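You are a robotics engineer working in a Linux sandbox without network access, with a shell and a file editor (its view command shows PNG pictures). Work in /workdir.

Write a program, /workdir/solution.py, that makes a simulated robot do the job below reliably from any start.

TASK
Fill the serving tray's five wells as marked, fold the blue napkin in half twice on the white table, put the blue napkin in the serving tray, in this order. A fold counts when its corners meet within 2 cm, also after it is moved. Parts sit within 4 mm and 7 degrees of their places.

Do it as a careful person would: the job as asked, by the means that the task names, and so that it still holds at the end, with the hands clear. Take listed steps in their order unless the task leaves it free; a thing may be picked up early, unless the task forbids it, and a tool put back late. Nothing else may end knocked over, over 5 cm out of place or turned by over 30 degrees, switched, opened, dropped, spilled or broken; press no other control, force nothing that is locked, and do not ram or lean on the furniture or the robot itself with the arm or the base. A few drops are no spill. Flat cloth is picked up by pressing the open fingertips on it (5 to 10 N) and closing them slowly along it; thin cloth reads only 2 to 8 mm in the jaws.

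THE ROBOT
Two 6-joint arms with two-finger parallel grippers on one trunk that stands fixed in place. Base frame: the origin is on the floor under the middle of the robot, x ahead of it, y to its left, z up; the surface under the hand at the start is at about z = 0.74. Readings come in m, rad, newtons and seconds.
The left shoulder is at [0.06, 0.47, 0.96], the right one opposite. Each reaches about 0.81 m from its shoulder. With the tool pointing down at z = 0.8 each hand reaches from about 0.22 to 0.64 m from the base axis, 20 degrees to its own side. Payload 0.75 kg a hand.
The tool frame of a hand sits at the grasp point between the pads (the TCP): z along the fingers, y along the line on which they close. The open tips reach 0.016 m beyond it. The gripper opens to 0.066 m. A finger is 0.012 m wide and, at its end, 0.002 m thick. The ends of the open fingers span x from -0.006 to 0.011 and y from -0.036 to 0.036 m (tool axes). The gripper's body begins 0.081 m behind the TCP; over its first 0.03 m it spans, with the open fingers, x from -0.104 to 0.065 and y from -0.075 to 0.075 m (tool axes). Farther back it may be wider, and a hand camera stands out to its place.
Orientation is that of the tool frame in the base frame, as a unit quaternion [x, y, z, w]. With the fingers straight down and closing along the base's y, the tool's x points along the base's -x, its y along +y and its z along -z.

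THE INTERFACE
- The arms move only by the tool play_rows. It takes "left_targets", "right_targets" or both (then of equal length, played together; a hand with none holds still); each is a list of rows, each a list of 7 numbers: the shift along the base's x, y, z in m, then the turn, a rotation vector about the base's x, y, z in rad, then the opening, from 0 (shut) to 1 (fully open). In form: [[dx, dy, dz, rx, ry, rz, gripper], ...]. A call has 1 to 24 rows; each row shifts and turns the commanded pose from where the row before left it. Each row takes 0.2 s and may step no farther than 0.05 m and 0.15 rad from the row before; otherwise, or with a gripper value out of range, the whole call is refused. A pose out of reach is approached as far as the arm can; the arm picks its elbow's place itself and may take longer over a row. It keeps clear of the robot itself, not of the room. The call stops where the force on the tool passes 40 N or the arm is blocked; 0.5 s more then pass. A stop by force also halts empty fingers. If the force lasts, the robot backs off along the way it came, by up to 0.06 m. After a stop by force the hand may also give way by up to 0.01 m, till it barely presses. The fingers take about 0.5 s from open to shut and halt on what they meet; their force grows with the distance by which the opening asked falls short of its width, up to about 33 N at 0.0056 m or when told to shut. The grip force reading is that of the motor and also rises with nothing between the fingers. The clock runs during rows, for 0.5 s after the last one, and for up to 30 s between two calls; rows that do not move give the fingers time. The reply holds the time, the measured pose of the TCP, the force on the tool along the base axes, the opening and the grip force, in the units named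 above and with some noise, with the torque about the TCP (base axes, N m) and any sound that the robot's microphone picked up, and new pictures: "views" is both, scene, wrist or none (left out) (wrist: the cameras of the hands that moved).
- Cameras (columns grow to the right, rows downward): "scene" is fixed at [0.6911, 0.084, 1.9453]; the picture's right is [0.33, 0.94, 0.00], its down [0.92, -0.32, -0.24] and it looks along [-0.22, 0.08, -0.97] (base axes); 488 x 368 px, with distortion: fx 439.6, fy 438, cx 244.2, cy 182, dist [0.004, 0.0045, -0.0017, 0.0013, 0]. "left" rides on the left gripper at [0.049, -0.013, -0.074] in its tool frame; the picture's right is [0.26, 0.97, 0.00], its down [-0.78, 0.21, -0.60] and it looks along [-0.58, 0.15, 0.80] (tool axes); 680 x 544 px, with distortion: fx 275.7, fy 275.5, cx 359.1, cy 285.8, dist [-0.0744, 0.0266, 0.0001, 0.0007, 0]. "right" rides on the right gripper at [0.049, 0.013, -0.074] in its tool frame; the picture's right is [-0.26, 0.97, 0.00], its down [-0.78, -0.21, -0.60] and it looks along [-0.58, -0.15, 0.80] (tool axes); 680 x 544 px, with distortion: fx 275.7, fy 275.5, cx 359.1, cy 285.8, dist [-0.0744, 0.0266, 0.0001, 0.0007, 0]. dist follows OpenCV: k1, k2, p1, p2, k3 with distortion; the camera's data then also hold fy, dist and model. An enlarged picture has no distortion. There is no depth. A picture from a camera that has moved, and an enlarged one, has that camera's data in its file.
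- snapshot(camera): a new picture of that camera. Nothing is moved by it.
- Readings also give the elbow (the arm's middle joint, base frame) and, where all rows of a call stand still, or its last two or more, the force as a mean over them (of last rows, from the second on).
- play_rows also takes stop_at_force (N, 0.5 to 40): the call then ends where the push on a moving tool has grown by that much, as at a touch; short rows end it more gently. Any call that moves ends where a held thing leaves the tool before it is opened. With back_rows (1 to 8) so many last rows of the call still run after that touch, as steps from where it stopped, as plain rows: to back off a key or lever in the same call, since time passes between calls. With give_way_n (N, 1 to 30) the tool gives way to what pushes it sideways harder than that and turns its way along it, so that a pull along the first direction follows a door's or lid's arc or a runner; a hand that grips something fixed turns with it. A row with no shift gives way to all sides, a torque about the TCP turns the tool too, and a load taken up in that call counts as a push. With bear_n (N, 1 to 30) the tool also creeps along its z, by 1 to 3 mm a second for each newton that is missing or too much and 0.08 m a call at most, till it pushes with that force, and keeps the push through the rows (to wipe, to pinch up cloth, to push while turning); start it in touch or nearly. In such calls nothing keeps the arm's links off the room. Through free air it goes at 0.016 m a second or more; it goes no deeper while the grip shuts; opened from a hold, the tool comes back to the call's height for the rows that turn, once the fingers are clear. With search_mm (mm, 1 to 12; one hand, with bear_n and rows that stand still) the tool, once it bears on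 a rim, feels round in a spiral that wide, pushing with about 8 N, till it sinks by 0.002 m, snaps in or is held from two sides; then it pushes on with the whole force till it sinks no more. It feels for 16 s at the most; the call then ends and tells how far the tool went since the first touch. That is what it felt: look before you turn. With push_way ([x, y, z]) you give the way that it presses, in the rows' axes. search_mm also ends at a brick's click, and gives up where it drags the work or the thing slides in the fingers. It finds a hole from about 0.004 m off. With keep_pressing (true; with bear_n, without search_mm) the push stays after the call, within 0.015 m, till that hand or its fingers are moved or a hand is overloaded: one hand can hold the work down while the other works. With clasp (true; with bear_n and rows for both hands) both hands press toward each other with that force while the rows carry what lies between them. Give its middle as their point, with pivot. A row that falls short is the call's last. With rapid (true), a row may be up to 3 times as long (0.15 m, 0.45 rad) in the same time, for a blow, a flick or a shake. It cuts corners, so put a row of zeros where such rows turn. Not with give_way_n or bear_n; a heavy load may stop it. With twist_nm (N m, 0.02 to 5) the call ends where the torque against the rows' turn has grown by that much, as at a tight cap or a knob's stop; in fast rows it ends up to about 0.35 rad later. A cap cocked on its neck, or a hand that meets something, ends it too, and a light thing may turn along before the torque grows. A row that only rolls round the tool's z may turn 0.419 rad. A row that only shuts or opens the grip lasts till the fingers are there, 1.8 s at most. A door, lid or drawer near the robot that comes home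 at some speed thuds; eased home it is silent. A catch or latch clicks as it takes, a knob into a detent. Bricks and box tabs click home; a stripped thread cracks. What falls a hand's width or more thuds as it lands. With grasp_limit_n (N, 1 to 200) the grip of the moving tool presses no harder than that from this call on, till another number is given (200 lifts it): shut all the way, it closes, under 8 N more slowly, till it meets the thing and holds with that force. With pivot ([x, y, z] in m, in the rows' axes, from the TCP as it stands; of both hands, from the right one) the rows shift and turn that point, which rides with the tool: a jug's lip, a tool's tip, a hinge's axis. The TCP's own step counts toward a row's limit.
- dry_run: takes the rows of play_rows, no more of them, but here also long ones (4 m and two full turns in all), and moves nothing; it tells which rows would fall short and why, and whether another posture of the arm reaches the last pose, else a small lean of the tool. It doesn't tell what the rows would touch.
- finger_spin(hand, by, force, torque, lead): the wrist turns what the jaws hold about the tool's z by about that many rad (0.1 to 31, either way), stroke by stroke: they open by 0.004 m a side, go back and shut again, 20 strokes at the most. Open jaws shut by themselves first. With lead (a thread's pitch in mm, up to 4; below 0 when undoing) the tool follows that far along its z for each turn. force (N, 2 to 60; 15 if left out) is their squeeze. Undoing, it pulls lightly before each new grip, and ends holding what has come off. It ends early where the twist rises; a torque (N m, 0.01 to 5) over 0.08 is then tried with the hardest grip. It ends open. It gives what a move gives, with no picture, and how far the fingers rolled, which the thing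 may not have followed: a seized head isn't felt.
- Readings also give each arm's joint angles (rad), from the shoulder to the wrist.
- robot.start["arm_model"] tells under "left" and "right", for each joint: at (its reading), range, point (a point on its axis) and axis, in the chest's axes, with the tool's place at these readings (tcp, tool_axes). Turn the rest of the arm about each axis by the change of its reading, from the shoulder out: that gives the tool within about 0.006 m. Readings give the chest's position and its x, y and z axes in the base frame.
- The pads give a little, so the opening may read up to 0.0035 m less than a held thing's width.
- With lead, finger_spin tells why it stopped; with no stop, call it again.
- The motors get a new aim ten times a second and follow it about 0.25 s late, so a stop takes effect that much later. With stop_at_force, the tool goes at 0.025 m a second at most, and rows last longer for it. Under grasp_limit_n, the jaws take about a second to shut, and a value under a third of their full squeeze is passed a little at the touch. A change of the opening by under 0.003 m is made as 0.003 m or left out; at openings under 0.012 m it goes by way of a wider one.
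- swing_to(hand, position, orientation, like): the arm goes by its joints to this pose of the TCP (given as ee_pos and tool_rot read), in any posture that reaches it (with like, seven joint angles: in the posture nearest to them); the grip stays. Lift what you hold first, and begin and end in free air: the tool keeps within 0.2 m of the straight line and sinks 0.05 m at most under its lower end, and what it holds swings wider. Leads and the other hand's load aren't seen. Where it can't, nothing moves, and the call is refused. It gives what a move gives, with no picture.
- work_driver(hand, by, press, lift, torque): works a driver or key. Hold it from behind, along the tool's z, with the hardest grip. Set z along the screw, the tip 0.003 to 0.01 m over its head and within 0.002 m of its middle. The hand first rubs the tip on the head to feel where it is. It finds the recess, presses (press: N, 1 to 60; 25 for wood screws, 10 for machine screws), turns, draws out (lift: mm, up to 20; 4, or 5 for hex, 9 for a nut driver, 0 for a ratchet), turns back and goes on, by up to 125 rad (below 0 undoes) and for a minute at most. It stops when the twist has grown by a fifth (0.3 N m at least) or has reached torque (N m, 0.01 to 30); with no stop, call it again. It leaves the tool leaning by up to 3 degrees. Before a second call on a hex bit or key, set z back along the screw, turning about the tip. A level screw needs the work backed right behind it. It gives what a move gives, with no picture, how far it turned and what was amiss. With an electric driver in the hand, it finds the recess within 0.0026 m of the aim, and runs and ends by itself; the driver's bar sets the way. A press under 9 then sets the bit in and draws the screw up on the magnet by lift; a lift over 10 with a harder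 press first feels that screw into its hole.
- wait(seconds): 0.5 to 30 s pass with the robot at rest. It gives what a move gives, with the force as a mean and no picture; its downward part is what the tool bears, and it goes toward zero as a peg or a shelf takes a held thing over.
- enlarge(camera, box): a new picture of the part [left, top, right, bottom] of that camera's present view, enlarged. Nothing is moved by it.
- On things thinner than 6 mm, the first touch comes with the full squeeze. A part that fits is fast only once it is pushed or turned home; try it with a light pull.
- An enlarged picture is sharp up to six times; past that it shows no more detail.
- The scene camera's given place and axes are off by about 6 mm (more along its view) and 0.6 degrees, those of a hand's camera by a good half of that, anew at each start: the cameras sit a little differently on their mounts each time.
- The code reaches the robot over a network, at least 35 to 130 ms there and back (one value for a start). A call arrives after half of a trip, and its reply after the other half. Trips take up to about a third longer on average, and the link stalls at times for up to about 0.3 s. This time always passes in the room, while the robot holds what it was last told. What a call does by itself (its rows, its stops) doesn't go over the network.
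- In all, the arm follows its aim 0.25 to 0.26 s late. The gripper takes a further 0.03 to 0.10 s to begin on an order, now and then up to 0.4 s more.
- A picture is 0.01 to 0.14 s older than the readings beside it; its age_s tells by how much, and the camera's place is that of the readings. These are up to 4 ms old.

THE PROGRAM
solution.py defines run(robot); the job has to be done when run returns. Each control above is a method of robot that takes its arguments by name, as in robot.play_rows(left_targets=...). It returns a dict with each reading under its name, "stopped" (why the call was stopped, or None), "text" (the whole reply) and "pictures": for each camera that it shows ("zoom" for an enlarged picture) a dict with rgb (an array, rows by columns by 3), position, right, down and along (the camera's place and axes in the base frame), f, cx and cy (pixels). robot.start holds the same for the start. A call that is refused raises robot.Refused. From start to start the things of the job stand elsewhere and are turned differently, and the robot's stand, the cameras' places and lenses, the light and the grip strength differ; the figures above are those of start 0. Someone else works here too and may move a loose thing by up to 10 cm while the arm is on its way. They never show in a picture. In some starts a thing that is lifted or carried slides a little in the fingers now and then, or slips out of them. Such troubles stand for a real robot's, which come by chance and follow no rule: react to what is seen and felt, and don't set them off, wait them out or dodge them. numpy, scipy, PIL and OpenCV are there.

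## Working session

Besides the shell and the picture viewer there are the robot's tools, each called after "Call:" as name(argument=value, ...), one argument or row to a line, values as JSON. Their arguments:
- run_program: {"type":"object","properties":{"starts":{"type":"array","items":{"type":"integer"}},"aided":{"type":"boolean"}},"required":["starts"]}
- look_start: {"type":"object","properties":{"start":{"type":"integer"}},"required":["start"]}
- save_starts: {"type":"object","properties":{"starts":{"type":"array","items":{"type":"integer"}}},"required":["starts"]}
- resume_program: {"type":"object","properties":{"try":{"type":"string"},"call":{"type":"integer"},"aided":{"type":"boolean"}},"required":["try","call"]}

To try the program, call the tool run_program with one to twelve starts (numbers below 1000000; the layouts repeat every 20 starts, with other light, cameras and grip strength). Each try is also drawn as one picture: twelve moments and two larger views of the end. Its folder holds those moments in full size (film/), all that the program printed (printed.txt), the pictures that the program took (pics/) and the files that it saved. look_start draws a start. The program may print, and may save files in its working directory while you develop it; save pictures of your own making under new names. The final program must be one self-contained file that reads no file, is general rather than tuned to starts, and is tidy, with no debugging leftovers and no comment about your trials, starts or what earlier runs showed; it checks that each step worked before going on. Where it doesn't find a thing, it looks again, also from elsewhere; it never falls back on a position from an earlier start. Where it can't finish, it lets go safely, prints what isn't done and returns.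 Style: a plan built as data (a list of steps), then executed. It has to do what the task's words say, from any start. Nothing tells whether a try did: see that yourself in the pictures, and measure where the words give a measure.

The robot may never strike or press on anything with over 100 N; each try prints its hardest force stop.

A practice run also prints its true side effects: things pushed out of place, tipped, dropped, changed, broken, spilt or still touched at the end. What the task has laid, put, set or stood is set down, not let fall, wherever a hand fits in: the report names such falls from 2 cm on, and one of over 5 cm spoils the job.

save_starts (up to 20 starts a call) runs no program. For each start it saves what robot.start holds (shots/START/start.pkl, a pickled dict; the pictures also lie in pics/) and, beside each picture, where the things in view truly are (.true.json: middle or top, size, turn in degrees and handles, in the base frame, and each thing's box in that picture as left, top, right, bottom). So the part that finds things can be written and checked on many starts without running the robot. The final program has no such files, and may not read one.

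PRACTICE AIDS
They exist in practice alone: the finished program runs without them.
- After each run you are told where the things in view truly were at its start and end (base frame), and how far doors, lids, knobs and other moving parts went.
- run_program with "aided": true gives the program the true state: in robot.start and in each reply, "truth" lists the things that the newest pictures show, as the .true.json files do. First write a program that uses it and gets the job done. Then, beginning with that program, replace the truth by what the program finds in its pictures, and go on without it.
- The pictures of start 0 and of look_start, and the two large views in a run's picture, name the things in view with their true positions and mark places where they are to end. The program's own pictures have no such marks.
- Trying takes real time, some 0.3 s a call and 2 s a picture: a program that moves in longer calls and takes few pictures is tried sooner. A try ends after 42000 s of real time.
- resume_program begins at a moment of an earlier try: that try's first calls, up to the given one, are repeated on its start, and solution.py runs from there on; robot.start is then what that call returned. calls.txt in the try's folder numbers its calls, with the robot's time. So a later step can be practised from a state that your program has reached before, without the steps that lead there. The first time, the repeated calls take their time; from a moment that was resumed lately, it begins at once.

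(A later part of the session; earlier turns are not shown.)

View /workdir/dev/t.png

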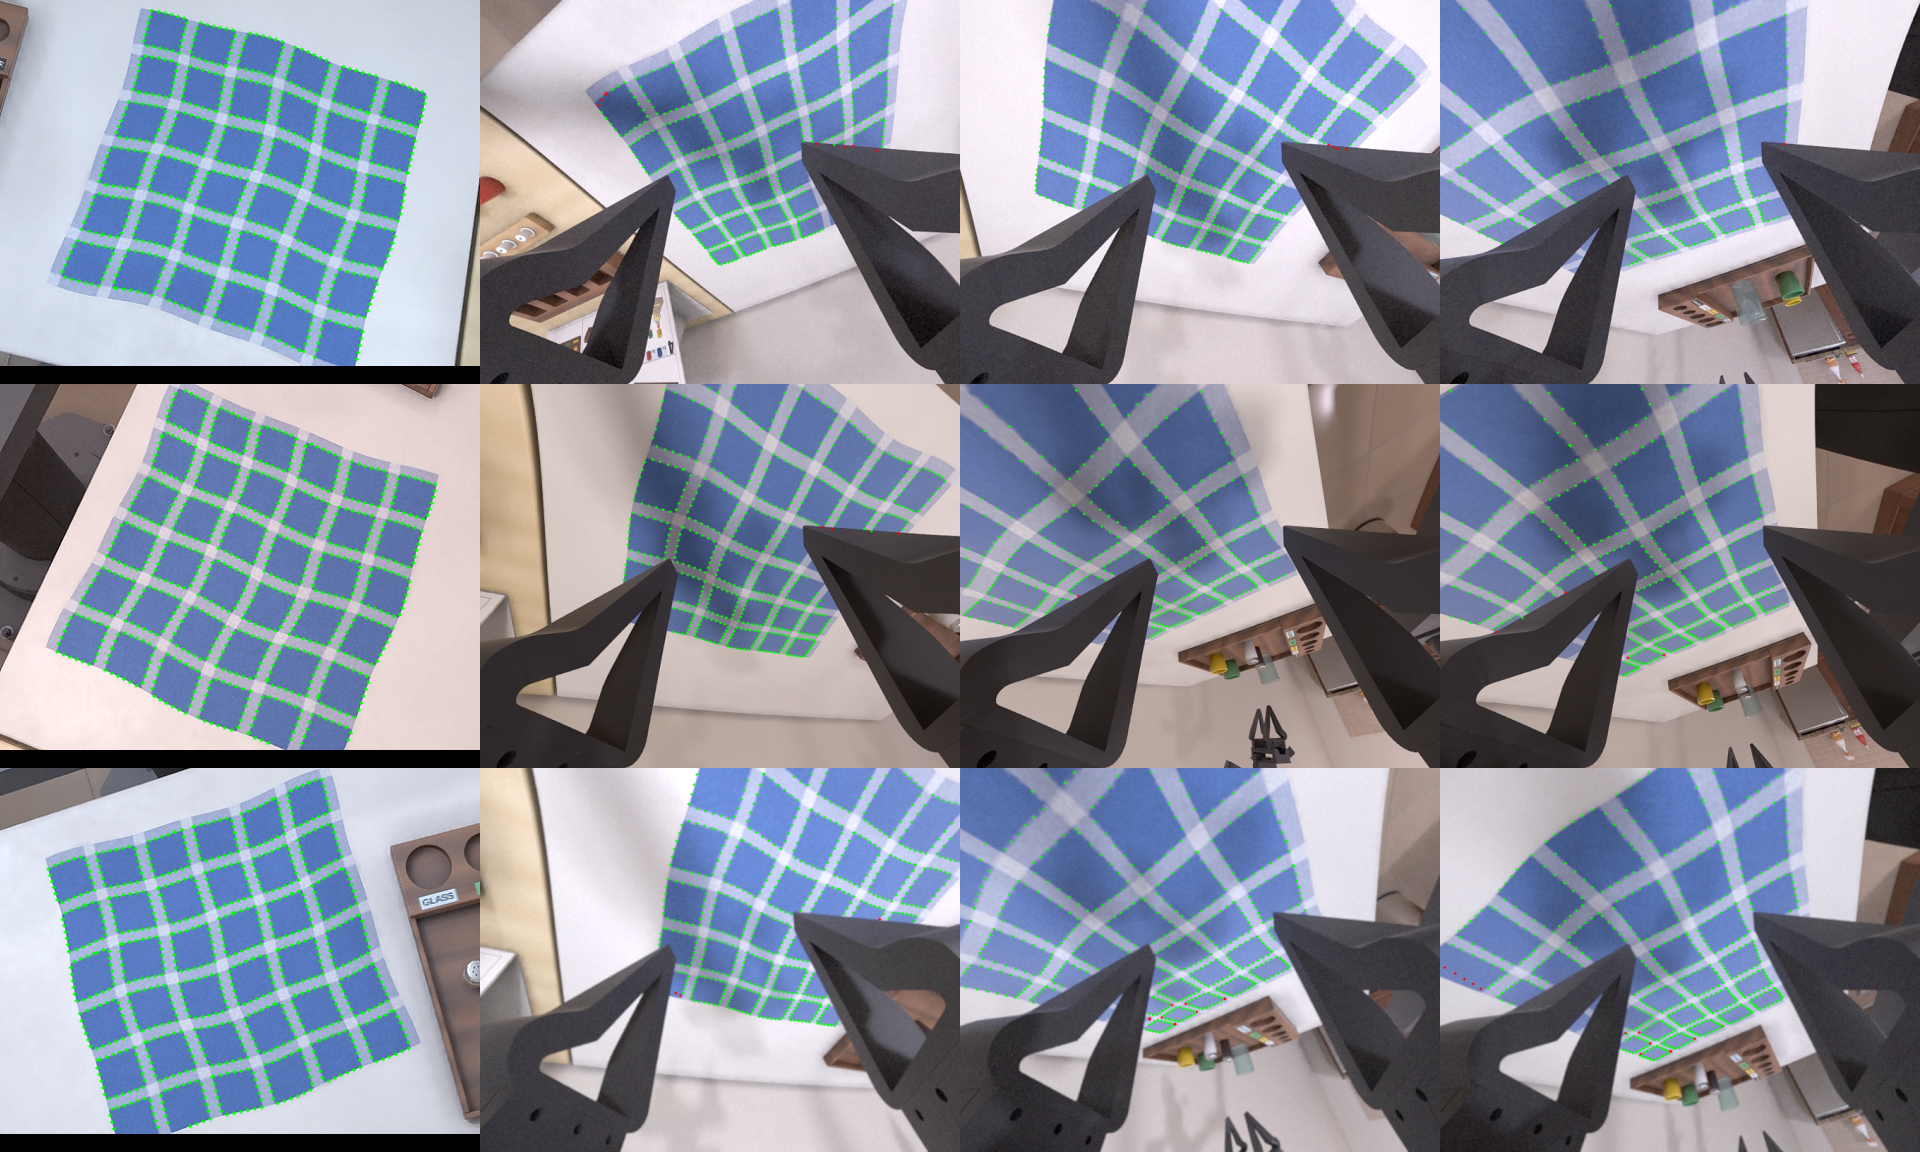

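```bash
cd /workdir; ls; ls src dev runs; wc -l src/*; cat src/a_geom.py
```

```text
__pycache__
dev
pics
runs
shots
solution.py
src
start0
dev:
build.sh
col.py
e.py
errm.py
fing.pkl
fing.py
fing2.py
fric.py
layouts.txt
lib0.py
m_left0.png
m_left1.png
m_right0.png
m_right1.png
m_scene0.png
m_scene1.png
mont.py
o0.png
o5.png
o9.png
t.png
t1.py
tile.py
trayfits.pkl
traym.py
util.py

runs:
002_start9
003_start9
004_start9
005_start0
005_start5
005_start9
006_start0
006_start5
006_start9

src:
a_geom.py
b_arm.py
c_cloth_see.py
z_dev.py
  246 src/a_geom.py
  298 src/b_arm.py
   52 src/c_cloth_see.py
   33 src/z_dev.py
  629 total
"""Fills the serving tray's wells, folds the napkin twice and lays it in the tray."""
import cv2
import numpy as np
from scipy import ndimage
from scipy.optimize import least_squares
from scipy.spatial.transform import Rotation

HANDS = ("left", "right")
UP = np.array([0.0, 0.0, 1.0])
TABLE_Z = 0.74


# ---------------------------------------------------------------- geometry

def turn(vector):
    return Rotation.from_rotvec(vector).as_matrix()


def turn_vector(matrix):
    return Rotation.from_matrix(matrix[:3, :3]).as_rotvec()


def pose(position=(0, 0, 0), axes=None):
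    result = np.eye(4)
    result[:3, 3] = position
    if axes is not None:
        result[:3, :3] = axes[:3, :3]
    return result


def inverse(frame):
    return pose(-frame[:3, :3].T @ frame[:3, 3], frame[:3, :3].T)


def apply(frame, points):
    return np.asarray(points, float) @ frame[:3, :3].T + frame[:3, 3]


def nudged(frame, step, pivot=None):
    """The frame shifted by step[:3] and turned by step[3:] about the pivot (default: its origin)."""
    pivot = frame[:3, 3] if pivot is None else pivot
    rotation = turn(step[3:6])
    return pose(pivot + step[:3] + rotation @ (frame[:3, 3] - pivot), rotation @ frame[:3, :3])


def gap(frame, other):
    """The step that takes the frame to the other one."""
    return np.r_[other[:3, 3] - frame[:3, 3], turn_vector(other[:3, :3] @ frame[:3, :3].T)]


def unit(vectors):
    return vectors / (np.linalg.norm(vectors, axis=-1, keepdims=True) + 1e-12)


def heading(vector):
    return np.arctan2(vector[1], vector[0])


def level(angle):
    return np.array([np.cos(angle), np.sin(angle), 0.0])


def wrap(angle):
    return (angle + np.pi) % (2 * np.pi) - np.pi


def pointing_down(yaw, lean=0.0):
    """Tool axes with the hand camera facing along yaw and the fingers leaning that way."""
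    return turn(UP * yaw) @ turn([0, -lean, 0]) @ np.diag([-1.0, 1.0, -1.0])


def grid(*axes):
    return np.stack(np.meshgrid(*axes, indexing="ij"), -1).reshape(-1, len(axes))


# ---------------------------------------------------------------- pictures

class View:
    """A picture together with its lens and the place of its camera."""

    def __init__(self, picture):
        self.rgb = np.asarray(picture["rgb"], np.float32)
        self.size = np.array(self.rgb.shape[1::-1])
        axes = np.stack([picture["right"], picture["down"], picture["along"]], 1)
        self.camera = pose(picture["position"], Rotation.from_matrix(axes).as_matrix())
        self.focal = np.array([picture["f"], picture.get("fy", picture["f"])])
        self.middle = np.array([picture["cx"], picture["cy"]])
        self.dist = np.array(picture.get("dist", np.zeros(5)), float)
        self.hidden = np.zeros(self.rgb.shape[:2], np.uint8)
        self.white = np.percentile(self.rgb[::4, ::4, 1], 95)
        self._blurred = {}

    def project(self, points, camera=None):
        local = apply(inverse(self.camera if camera is None else camera), points)
        return self.pixels(local)

    def pixels(self, local):
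        depth = np.maximum(local[..., 2], 0.3 * np.linalg.norm(local, axis=-1))
        x, y = local[..., 0] / depth, local[..., 1] / depth
        k1, k2, p1, p2, k3 = self.dist
        r = x * x + y * y
        gain = 1 + r * (k1 + r * (k2 + r * k3))
        bent = np.stack([x * gain + 2 * p1 * x * y + p2 * (r + 2 * x * x),
                         y * gain + p1 * (r + 2 * y * y) + 2 * p2 * x * y], -1)
        return bent * self.focal + self.middle

    def on_plane(self, pixels, height, camera=None):
        camera = self.camera if camera is None else camera
        flat = (np.asarray(pixels, float).reshape(-1, 1, 2) - self.middle) / self.focal
        flat = cv2.undistortPoints(flat, np.eye(3), self.dist).reshape(-1, 2)
        rays = np.c_[flat, np.ones(len(flat))] @ camera[:3, :3].T
        return camera[:3, 3] + rays * ((height - camera[2, 3]) / rays[:, 2:])

    def sees(self, pixels, margin=3):
        inside = ((pixels > margin) & (pixels < self.size - 1 - margin)).all(-1)
        index = np.clip(pixels, 0, self.size - 1).astype(int)
        return inside & (self.hidden[index[..., 1], index[..., 0]] == 0)

    def colour(self, pixels, blur=0.7):
        if blur not in self._blurred:
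            self._blurred[blur] = cv2.GaussianBlur(self.rgb, (0, 0), blur)
        return sample(self._blurred[blur], pixels)


def sample(image, pixels):
    """The image's values at these pixel positions, interpolated."""
    flat = np.asarray(pixels, np.float32).reshape(-1, 2)
    padded = np.pad(flat, ((0, -len(flat) % 1024 or 1024 * (len(flat) == 0)), (0, 0))).reshape(-1, 1024, 2)
    values = cv2.remap(image, padded, None, cv2.INTER_LINEAR, borderMode=cv2.BORDER_REPLICATE)
    return values.reshape(-1, *image.shape[2:])[:len(flat)].reshape(*np.shape(pixels)[:-1], *image.shape[2:])


class Edges:
    """Points on a thing's edges, each with its direction and its look.

    A look is the change of log colour from the edge's left to its right, then the least brightness of its lighter
    side as a share of the picture's white.
    """

    def __init__(self, points=(), tangents=(), looks=()):
        self.points, self.tangents = np.reshape(points, (-1, 3)), np.reshape(tangents, (-1, 3))
        self.looks = np.reshape(looks, (-1, 4))

    def __len__(self):
        return len(self.points)

    def __add__(self, other):
        return Edges(np.r_[self.points, other.points], np.r_[self.tangents, other.tangents],
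                     np.r_[self.looks, other.looks])

    def __getitem__(self, index):
        return Edges(self.points[index], self.tangents[index], self.looks[index])

    def moved(self, frame):
        return Edges(apply(frame, self.points), self.tangents @ frame[:3, :3].T, self.looks)

    @staticmethod
    def line(start, end, look, count):
        start, end = np.array(start, float), np.array(end, float)
        shares = (np.arange(count)[:, None] + 1) / (count + 1)
        return Edges(start + shares * (end - start), [unit(end - start)] * count, [look] * count)

    @staticmethod
    def circle(middle, radius, look, count):
        angles = np.arange(count) * 2 * np.pi / count
        radial = np.stack([np.cos(angles), np.sin(angles), 0 * angles], 1)
        return Edges(middle + radius * radial, np.cross(UP, radial), [look] * count)

    def in_picture(self, view, camera):
        """Pixel positions, and the unit normals that point to each edge's right."""
        pixels = view.project(self.points, camera)
        along = unit(view.project(self.points + 1e-4 * self.tangents, camera) - pixels)
        return pixels, np.stack([-along[:, 1], along[:, 0]], 1)


def likeness(view, left, right, looks):
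    """Near 1 where the colours left and right of an edge have the expected look, 0 or less where they don't."""
    seen, expected = np.log((right + 8) / (left + 8)), looks[..., :3]
    dot = np.einsum("...i,...i", seen, expected)
    power = (expected ** 2).sum(-1)
    astray = np.maximum(np.einsum("...i,...i", seen, seen) - dot ** 2 / power, 0) / power
    score = np.clip(dot / power, -0.3, 1.0) - 1.5 * np.minimum(np.sqrt(astray), 0.4) * (dot > 0)
    light = np.maximum(left[..., 1], right[..., 1]) >= looks[..., 3] * view.white
    return np.where(light, score, np.minimum(score, 0))


def locate_edges(view, edges, camera, radius):
    """Where each edge lies in the picture, sought along its normal; also which were in view and which were found."""
    pixels, normals = edges.in_picture(view, camera)
    offsets = np.arange(-radius - 2, radius + 2.01, 0.5)
    colours = view.colour(pixels[:, None] + normals[:, None] * offsets[:, None])
    score = likeness(view, colours[:, :-8], colours[:, 8:], edges.looks[:, None])
    slope = np.maximum(((colours[:, 6:-2] - colours[:, 2:-6]) * unit(edges.looks[:, None, :3])).sum(-1), 0)
    offsets = offsets[4:-4]
    merit = np.maximum(score, 0) * np.sqrt(slope) * np.exp(-0.5 * (offsets / (radius + 1)) ** 2)
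    best = merit.argmax(1)
    near = slope * (abs(offsets - offsets[best][:, None]) <= 2)
    weights = np.maximum(near - 0.6 * near.max(1, keepdims=True), 0) + 1e-9 * (offsets == offsets[best][:, None])
    shift = (weights * offsets).sum(1) / weights.sum(1)
    visible = view.sees(pixels + 3 * normals) & view.sees(pixels - 3 * normals)
    found = visible & (score[np.arange(len(best)), best] > 0.25) & (abs(shift) < radius - 0.25)
    return pixels + normals * shift[:, None], normals, visible, found


class Fit:
    """Parameters refined till a model's edges lie on those of a picture.

    edges_at(parameters) gives the edges and camera_at(parameters) the camera's pose among them. The parameters are
    scaled so that each is expected to be about 1 or less, and are held toward zero by that much.
    """

    def __init__(self, view, edges_at, camera_at, guess, radii=(8, 5, 3, 3)):
        x = np.array(guess, float)
        for radius in radii:
            targets, normals, visible, found = locate_edges(view, edges_at(x), camera_at(x), radius)

            def misfit(y):
                return ((view.project(edges_at(y).points, camera_at(y)) - targets) * normals).sum(1)[found]

            errors = misfit(x)
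            slopes = np.stack([(misfit(x + 1e-3 * row) - errors) * 1e3 for row in np.eye(len(x))], 1)
            for _ in range(4):
                weights = 1 / (1 + (errors / (0.25 * radius)) ** 2) / 1.5 ** 2
                normal = slopes.T @ (slopes * weights[:, None]) + np.eye(len(x))
                x -= np.linalg.solve(normal, slopes.T @ (weights * errors) + x)
                errors = misfit(x)
        self.x, self.covariance = x, np.linalg.inv(normal)
        self.count = int((abs(errors) < 1.2).sum())
        self.share = self.count / max(visible.sum(), 1)


def best_camera(view, edges, camera, pivot, steps, width):
    """Of the camera's poses after these steps about the pivot, the one under which the edges match best."""
    edges = edges[view.sees(view.project(edges.points, camera), -20)]
    if len(edges) < 10:
        return camera
    edges = edges[::len(edges) // 200 + 1]
    _, normals = edges.in_picture(view, camera)
    scores = []
    for chunk in np.array_split(steps, len(steps) // 400 + 1):
        turns = Rotation.from_rotvec(chunk[:, 3:]).as_matrix()
        places = pivot + chunk[:, :3] + turns @ (camera[:3, 3] - pivot)
        pixels = view.pixels((edges.points - places[:, None]) @ (turns @ camera[:3, :3]))
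        left, right = (view.colour(pixels + side * width * normals, width / 2) for side in (-1, 1))
        scores.append((likeness(view, left, right, edges.looks) * view.sees(pixels)).sum(1))
    return nudged(camera, steps[np.concatenate(scores).argmax()], pivot)
```

```bash
cd /workdir; cat src/b_arm.py
```

```text
# ---------------------------------------------------------------- the arms

FULL_OPENING = 0.066
TIP = np.array([0.0035, 0.0, 0.016])
FINGER_OUTLINE = np.array([[0.01593, 0.01748, -0.02], [0.00856, 0.0005, 0.01757],
                           [-0.00134, 0.00007, 0.01647], [-0.02433, 0.00638, -0.048]])
FINGER_LOOK = (-1.0, -0.9, -0.9, 0.0)
MOVING_JOINTS = [0, 1, 3, 4, 5, 6]
LONGEST_SPAN = 0.592


class Trouble(Exception):
    """A step did not work out."""


def finger_outlines(width):
    return [(FINGER_OUTLINE + [0, width / 2, 0]) * [1, side, 1] for side in (-1, 1)]


def finger_edges(width):
    edges = Edges()
    for outline in finger_outlines(width):
        for index, count in enumerate((14, 5, 20)):
            ends = outline[index:index + 2]
            edges += Edges.line(*(ends if outline[0, 1] > 0 else ends[::-1]), FINGER_LOOK, count)
    return edges


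class Arm:
    """One arm: its kinematics, and what the pictures have shown of how its tool truly lies.

    The error of the readings is put down to offsets of the six joints, of the tool on the wrist, and of the whole arm
    in the scene camera's frame. Each fitted hand picture refines these offsets.
    """

    SPREAD = np.r_[0.012, 0.012, 0.015, 0.03, 0.025, 0.04, [0.001] * 3, 0.004, 0.004, 0.01, 0.015, 0.015, 0.002, 0.012]
    UNEXPLAINED = np.r_[[0.001] * 3, [0.003] * 3]

    def __init__(self, name, start):
        self.name = name
        model = start["arm_model"][name]
        chest = pose(start["chest position"], np.array(start["chest axes"]).T)
        self.joint_points = apply(chest, np.array(model["point"])[MOVING_JOINTS])
        self.joint_axes = unit(np.array(model["axis"])[MOVING_JOINTS] @ chest[:3, :3].T)
        self.rest_angles = np.array(model["at"])[MOVING_JOINTS]
        self.limits = np.array(model["range"])[MOVING_JOINTS]
        self.rest_tool = chest @ pose(model["tcp"], Rotation.from_matrix(np.array(model["tool_axes"]).T).as_matrix())
        self.shoulder = self.joint_points[1]
        self.wrist = apply(inverse(self.rest_tool), self.joint_points[4])
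        self.offsets = np.zeros(len(self.SPREAD))
        self.covariance = np.diag(self.SPREAD ** 2)
        self.extra = np.zeros(6)
        self.read(start)
        self.aim, self.opening = self.reading, min(self.width, FULL_OPENING)
        self.mount = inverse(self.reading) @ View(start["pictures"][name]).camera
        self.mount_known = False

    def read(self, reply):
        name = self.name
        self.reading = pose(reply[name + "_ee_pos"], Rotation.from_quat(reply[name + "_tool_rot"]).as_matrix())
        self.angles = np.array(reply[name + "_joint angles"])[MOVING_JOINTS]
        self.width = reply[name + "_width"]
        self.force = np.array(reply.get(name + "_mean force", reply[name + "_contact_force"]))
        self.torque = np.array(reply[name + "_wrist_torque"])

    def kinematics(self, angles):
        """The tool's pose at these joint angles, and how it moves with each of them."""
        frame, axes, points = np.eye(4), [], []
        for axis, point, change in zip(self.joint_axes, self.joint_points, angles - self.rest_angles):
            axes.append(frame[:3, :3] @ axis)
            points.append(apply(frame, point))
            rotation = cv2.Rodrigues(axis * change)[0]
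            frame = frame @ pose(point - rotation @ point, rotation)
        tool = frame @ self.rest_tool
        return tool, np.r_[np.cross(axes, tool[:3, 3] - points).T, np.transpose(axes)]

    def angles_for(self, tool):
        """The joint angles that give this pose, with the elbow up and the wrist not flipped."""
        reach = apply(tool, self.wrist) - self.shoulder
        rest_reach = self.joint_points[4] - self.shoulder
        swing = wrap(heading(reach) - heading(rest_reach)) * self.joint_axes[0, 2]
        angles = np.r_[self.rest_angles[0] + swing, 0.3, 1.6, 0.0, 1.2, 0.0]
        angles[5] = turn_vector(tool[:3, :3] @ self.kinematics(angles)[0][:3, :3].T) @ self.kinematics(angles)[1][3:, 5]
        for _ in range(12):
            reached, slopes = self.kinematics(angles)
            step = np.linalg.solve(slopes.T @ slopes + 1e-5 * np.eye(6), slopes.T @ gap(reached, tool))
            angles = angles + step / max(1.0, 2.5 * abs(step).max())
            if abs(step).max() < 1e-3:
                break
        return angles

    def span(self, tool):
        return np.linalg.norm(apply(tool, self.wrist) - self.shoulder)

    def bearing(self, point):
        return heading(point - self.shoulder)

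    def reaches(self, tool, spare=0.0):
        if self.span(tool) > LONGEST_SPAN - spare:
            return False
        angles = self.angles_for(tool)
        return bool((angles > self.limits[:, 0] + 0.12).all() and (angles < self.limits[:, 1] - 0.12).all())

    def effects(self, reading, angles):
        """How each of the offsets shifts and turns the tool."""
        axes = np.kron(np.eye(2), reading[:3, :3])
        about_up = np.r_[np.cross(UP, reading[:3, 3] - [0.5, 0.1, 0]), UP]
        return np.c_[self.kinematics(angles)[1], axes, np.eye(6)[:, :3], about_up]

    @property
    def tool(self):
        """Where the tool truly is."""
        return nudged(self.reading, self.effects(self.reading, self.angles) @ self.offsets + self.extra)

    def reading_for(self, tool):
        """The reading at which the tool truly has this pose."""
        error = self.effects(tool, self.angles_for(tool)) @ self.offsets + self.extra
        return nudged(tool, -error)

    def run_up(self, reading):
        """A pose just short of this one for every joint; coming from there, friction holds the arm back alike."""
        slopes = self.kinematics(self.angles_for(reading))[1]
        sideways = -np.sign(slopes[:3, 0] @ slopes[:3, 3])
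        return nudged(reading, -slopes @ np.radians([0.9, 2.2, -1.5, 2.0 * sideways, -2.2, 2.0]))

    def find_mount(self, view):
        """Finds where the hand camera sits on the tool from the outline of the fingers."""
        edges = finger_edges(self.width)
        across, along = np.arange(-0.010, 0.0101, 0.0014), np.arange(-0.018, 0.0181, 0.003)
        shifts = grid(across, across, along) @ self.mount[:3, :3].T
        rough = best_camera(view, edges, self.mount, np.zeros(3), np.c_[shifts, 0 * shifts], 4)
        spread = np.r_[[0.006] * 3, [0.005] * 3]
        fit = Fit(view, lambda x: edges, lambda x: nudged(self.mount, x * spread), gap(self.mount, rough) / spread)
        if fit.share > 0.8 and fit.count > 55:
            self.mount, self.mount_known = nudged(self.mount, fit.x * spread), True

    def view(self, picture):
        """A hand picture with the camera's true pose as far as known, and the fingers marked as hiding the rest."""
        view = View(picture)
        if not self.mount_known:
            self.find_mount(view)
        view.camera = self.tool @ self.mount
        for back, tip, far_tip, root in finger_outlines(self.width):
            outline = np.r_[np.linspace(tip + 1.8 * (back - tip), tip, 8),
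                            np.linspace(far_tip, far_tip + 1.3 * (root - far_tip), 8)]
            pixels = view.project(outline, self.mount)
            border = view.size[0] * (tip[1] > 0)
            rest = [[pixels[-1, 0], 2 * view.size[1]], [border, 2 * view.size[1]], [border, pixels[0, 1]]]
            cv2.fillPoly(view.hidden, [np.r_[pixels, rest].astype(np.int32)], 1)
        view.hidden = cv2.dilate(view.hidden, np.ones((5, 5)))
        return view

    def take_bearings(self, view, edges_from, least=50):
        """Refines the offsets from known edges in a hand picture; edges_from(eye) gives those seen from there."""
        effects = self.effects(self.reading, self.angles)
        root = np.linalg.cholesky(self.covariance)
        steps = np.c_[effects @ root, np.diag(self.UNEXPLAINED)]
        expected = effects @ self.offsets
        tool = nudged(self.reading, expected)
        camera, guess = tool @ self.mount, np.zeros(steps.shape[1])
        edges = edges_from(camera[:3, 3])
        doubt = np.linalg.norm(steps, axis=1)
        if doubt[3:].max() > 0.012 or doubt[:3].max() > 0.004:
            shifts, turns = np.arange(-0.036, 0.0361, 0.006), np.arange(-0.12, 0.121, 0.03)
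            rough = best_camera(view, edges, camera, tool[:3, 3], grid(shifts, shifts, [0], [0], [0], turns), 5)
            shifts, turns = np.array([-0.005, 0, 0.005]), np.arange(-0.03, 0.031, 0.015)
            rough = best_camera(view, edges, rough, tool[:3, 3], grid(shifts, shifts, shifts, turns, turns, turns), 3)
            guess = np.linalg.pinv(steps) @ gap(tool, rough @ inverse(self.mount))
        fit = Fit(view, lambda x: edges, lambda x: nudged(self.reading, expected + steps @ x) @ self.mount, guess)
        note("bearings", self.name, fit.count, round(fit.share, 2), round(np.linalg.norm(fit.x), 1), 1e3 * (steps @ fit.x))
        if fit.count < least or fit.share < 0.6 or np.linalg.norm(fit.x) > 6:
            return False
        size = len(self.offsets)
        self.offsets = self.offsets + root @ fit.x[:size]
        self.covariance = root @ fit.covariance[:size, :size] @ root.T + np.diag((0.01 * self.SPREAD) ** 2)
        self.extra = self.UNEXPLAINED * fit.x[size:]
        view.camera = self.tool @ self.mount
        return True


def between(start, end, share):
    return nudged(start, share * gap(start, end))


def straight(start, end, step):
    """Poses from after start up to end, no farther apart than step."""
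    way = gap(start, end)
    count = int(max(1, np.ceil(np.linalg.norm(way[:3]) / step), np.ceil(np.linalg.norm(way[3:]) / 0.14)))
    return [nudged(start, way * (index + 1) / count) for index in range(count)]


def raised(tool, height):
    return pose(tool[:3, 3] + UP * height, tool)


def tip_at(point, axes):
    """The tool pose that puts the middle between the fingertips at this point."""
    return pose(point - axes[:3, :3] @ TIP, axes)


class Body:
    """The robot: moves its arms to true poses and takes its pictures."""

    def __init__(self, robot):
        self.robot = robot
        self.arms = {name: Arm(name, robot.start) for name in HANDS}
        self.left, self.right = self.arms["left"], self.arms["right"]
        self.overview = View(robot.start["pictures"]["scene"])
        self.pictures = {}
        for arm in self.arms.values():
            arm.view(robot.start["pictures"][arm.name])

    def play(self, ways, openings=None, **options):
        """Plays a list of readings for each arm, a row each; returns why the arms stopped early, if they did.

        An arm's opening is one number, reached gradually, or a list with one for each row.
        """
        count = max(len(way) for way in ways.values())
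        plans = {}
        for arm, way in ways.items():
            opening = (openings or {}).get(arm, arm.opening)
            widths = opening if np.ndim(opening) else np.linspace(arm.opening, opening, count + 1)[1:]
            plans[arm] = list(zip(way + way[-1:] * (count - len(way)), widths))
        for first in range(0, count, 24):
            rows = {}
            for arm, plan in plans.items():
                rows[arm.name + "_targets"] = []
                for reading, width in plan[first:first + 24]:
                    row = np.r_[gap(arm.aim, reading), np.clip(width / FULL_OPENING, 0, 1)]
                    rows[arm.name + "_targets"].append(row.tolist())
                    arm.aim, arm.opening = reading, width
            last = first + 24 >= count
            reply = self.robot.play_rows(**rows, **{key: value for key, value in options.items()
                                                    if last or key != "views"})
            self.pictures = reply["pictures"]
            for arm in self.arms.values():
                arm.read(reply)
            for arm in plans:
                lag = gap(arm.reading, arm.aim)
                lost = reply["stopped"] or "bear_n" in options or np.linalg.norm(lag[:3]) > 0.025
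                if lost:
                    arm.aim = arm.reading
            trace(self, reply, plans)
            if reply["stopped"]:
                return reply["stopped"]
        return None

    def route(self, arm, tools, step):
        way = [arm.aim]
        for tool in tools:
            way += straight(way[-1], arm.reading_for(tool), step)
        return way[1:]

    def move(self, goals, openings=None, step=0.045, rest=0, **options):
        """Moves each arm through its true pose or list of them; the arms start together."""
        ways = {arm: self.route(arm, goal if isinstance(goal, list) else [goal], step) for arm, goal in goals.items()}
        return self.play({arm: way + way[-1:] * rest for arm, way in ways.items()}, openings, **options)

    def grip(self, openings, rows=1, **options):
        return self.play({arm: [arm.aim] * rows for arm in openings}, openings, **options)

    def settle(self, goals, via=None, openings=None, within=(0.0007, 0.006), tries=3, **options):
        """Brings the arms to their true poses despite the joints' friction, by way of the poses in via."""
        readings = {arm: arm.reading_for(goal) for arm, goal in goals.items()}
        for attempt in range(tries):
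            ways = {}
            for arm, reading in readings.items():
                way = [arm.aim] + self.route(arm, (via or {}).get(arm, []) if attempt == 0 else [], 0.045)
                start = arm.run_up(reading)
                ways[arm] = way[1:] + straight(way[-1], start, 0.045) + [start, between(start, reading, 0.6), reading, reading]
            stopped = self.play(ways, openings, **(options if tries == 1 else {}))
            if stopped:
                raise Trouble(f"an arm was stopped on its way ({stopped})")
            errors = {arm: gap(arm.reading, reading) for arm, reading in readings.items()}
            for arm in readings:
                note("settle", arm.name, 1e3 * errors[arm][:3], np.degrees(errors[arm][3:]))
                arm.aim = arm.reading
            readings = {arm: readings[arm] for arm, error in errors.items()
                        if np.linalg.norm(error[:3]) > within[0] or np.linalg.norm(error[3:]) > within[1]}
            if not readings:
                break

    def hand_view(self, arm):
        """What the hand camera shows now."""
        if arm.name not in self.pictures:
            self.pictures.update(self.robot.snapshot(camera=arm.name)["pictures"])
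        return arm.view(self.pictures[arm.name])

    def scene_view(self, points=None):
        """A new picture from the scene camera, enlarged round the points if there are any."""
        if points is None:
            return View(self.robot.snapshot(camera="scene")["pictures"]["scene"])
        pixels = self.overview.project(points)
        low = np.clip(pixels.min(0), 0, self.overview.size - 20)
        high = np.clip(pixels.max(0), low + 20, self.overview.size)
        return View(self.robot.enlarge(camera="scene", box=[int(v) for v in (*low, *high)])["pictures"]["zoom"])
```

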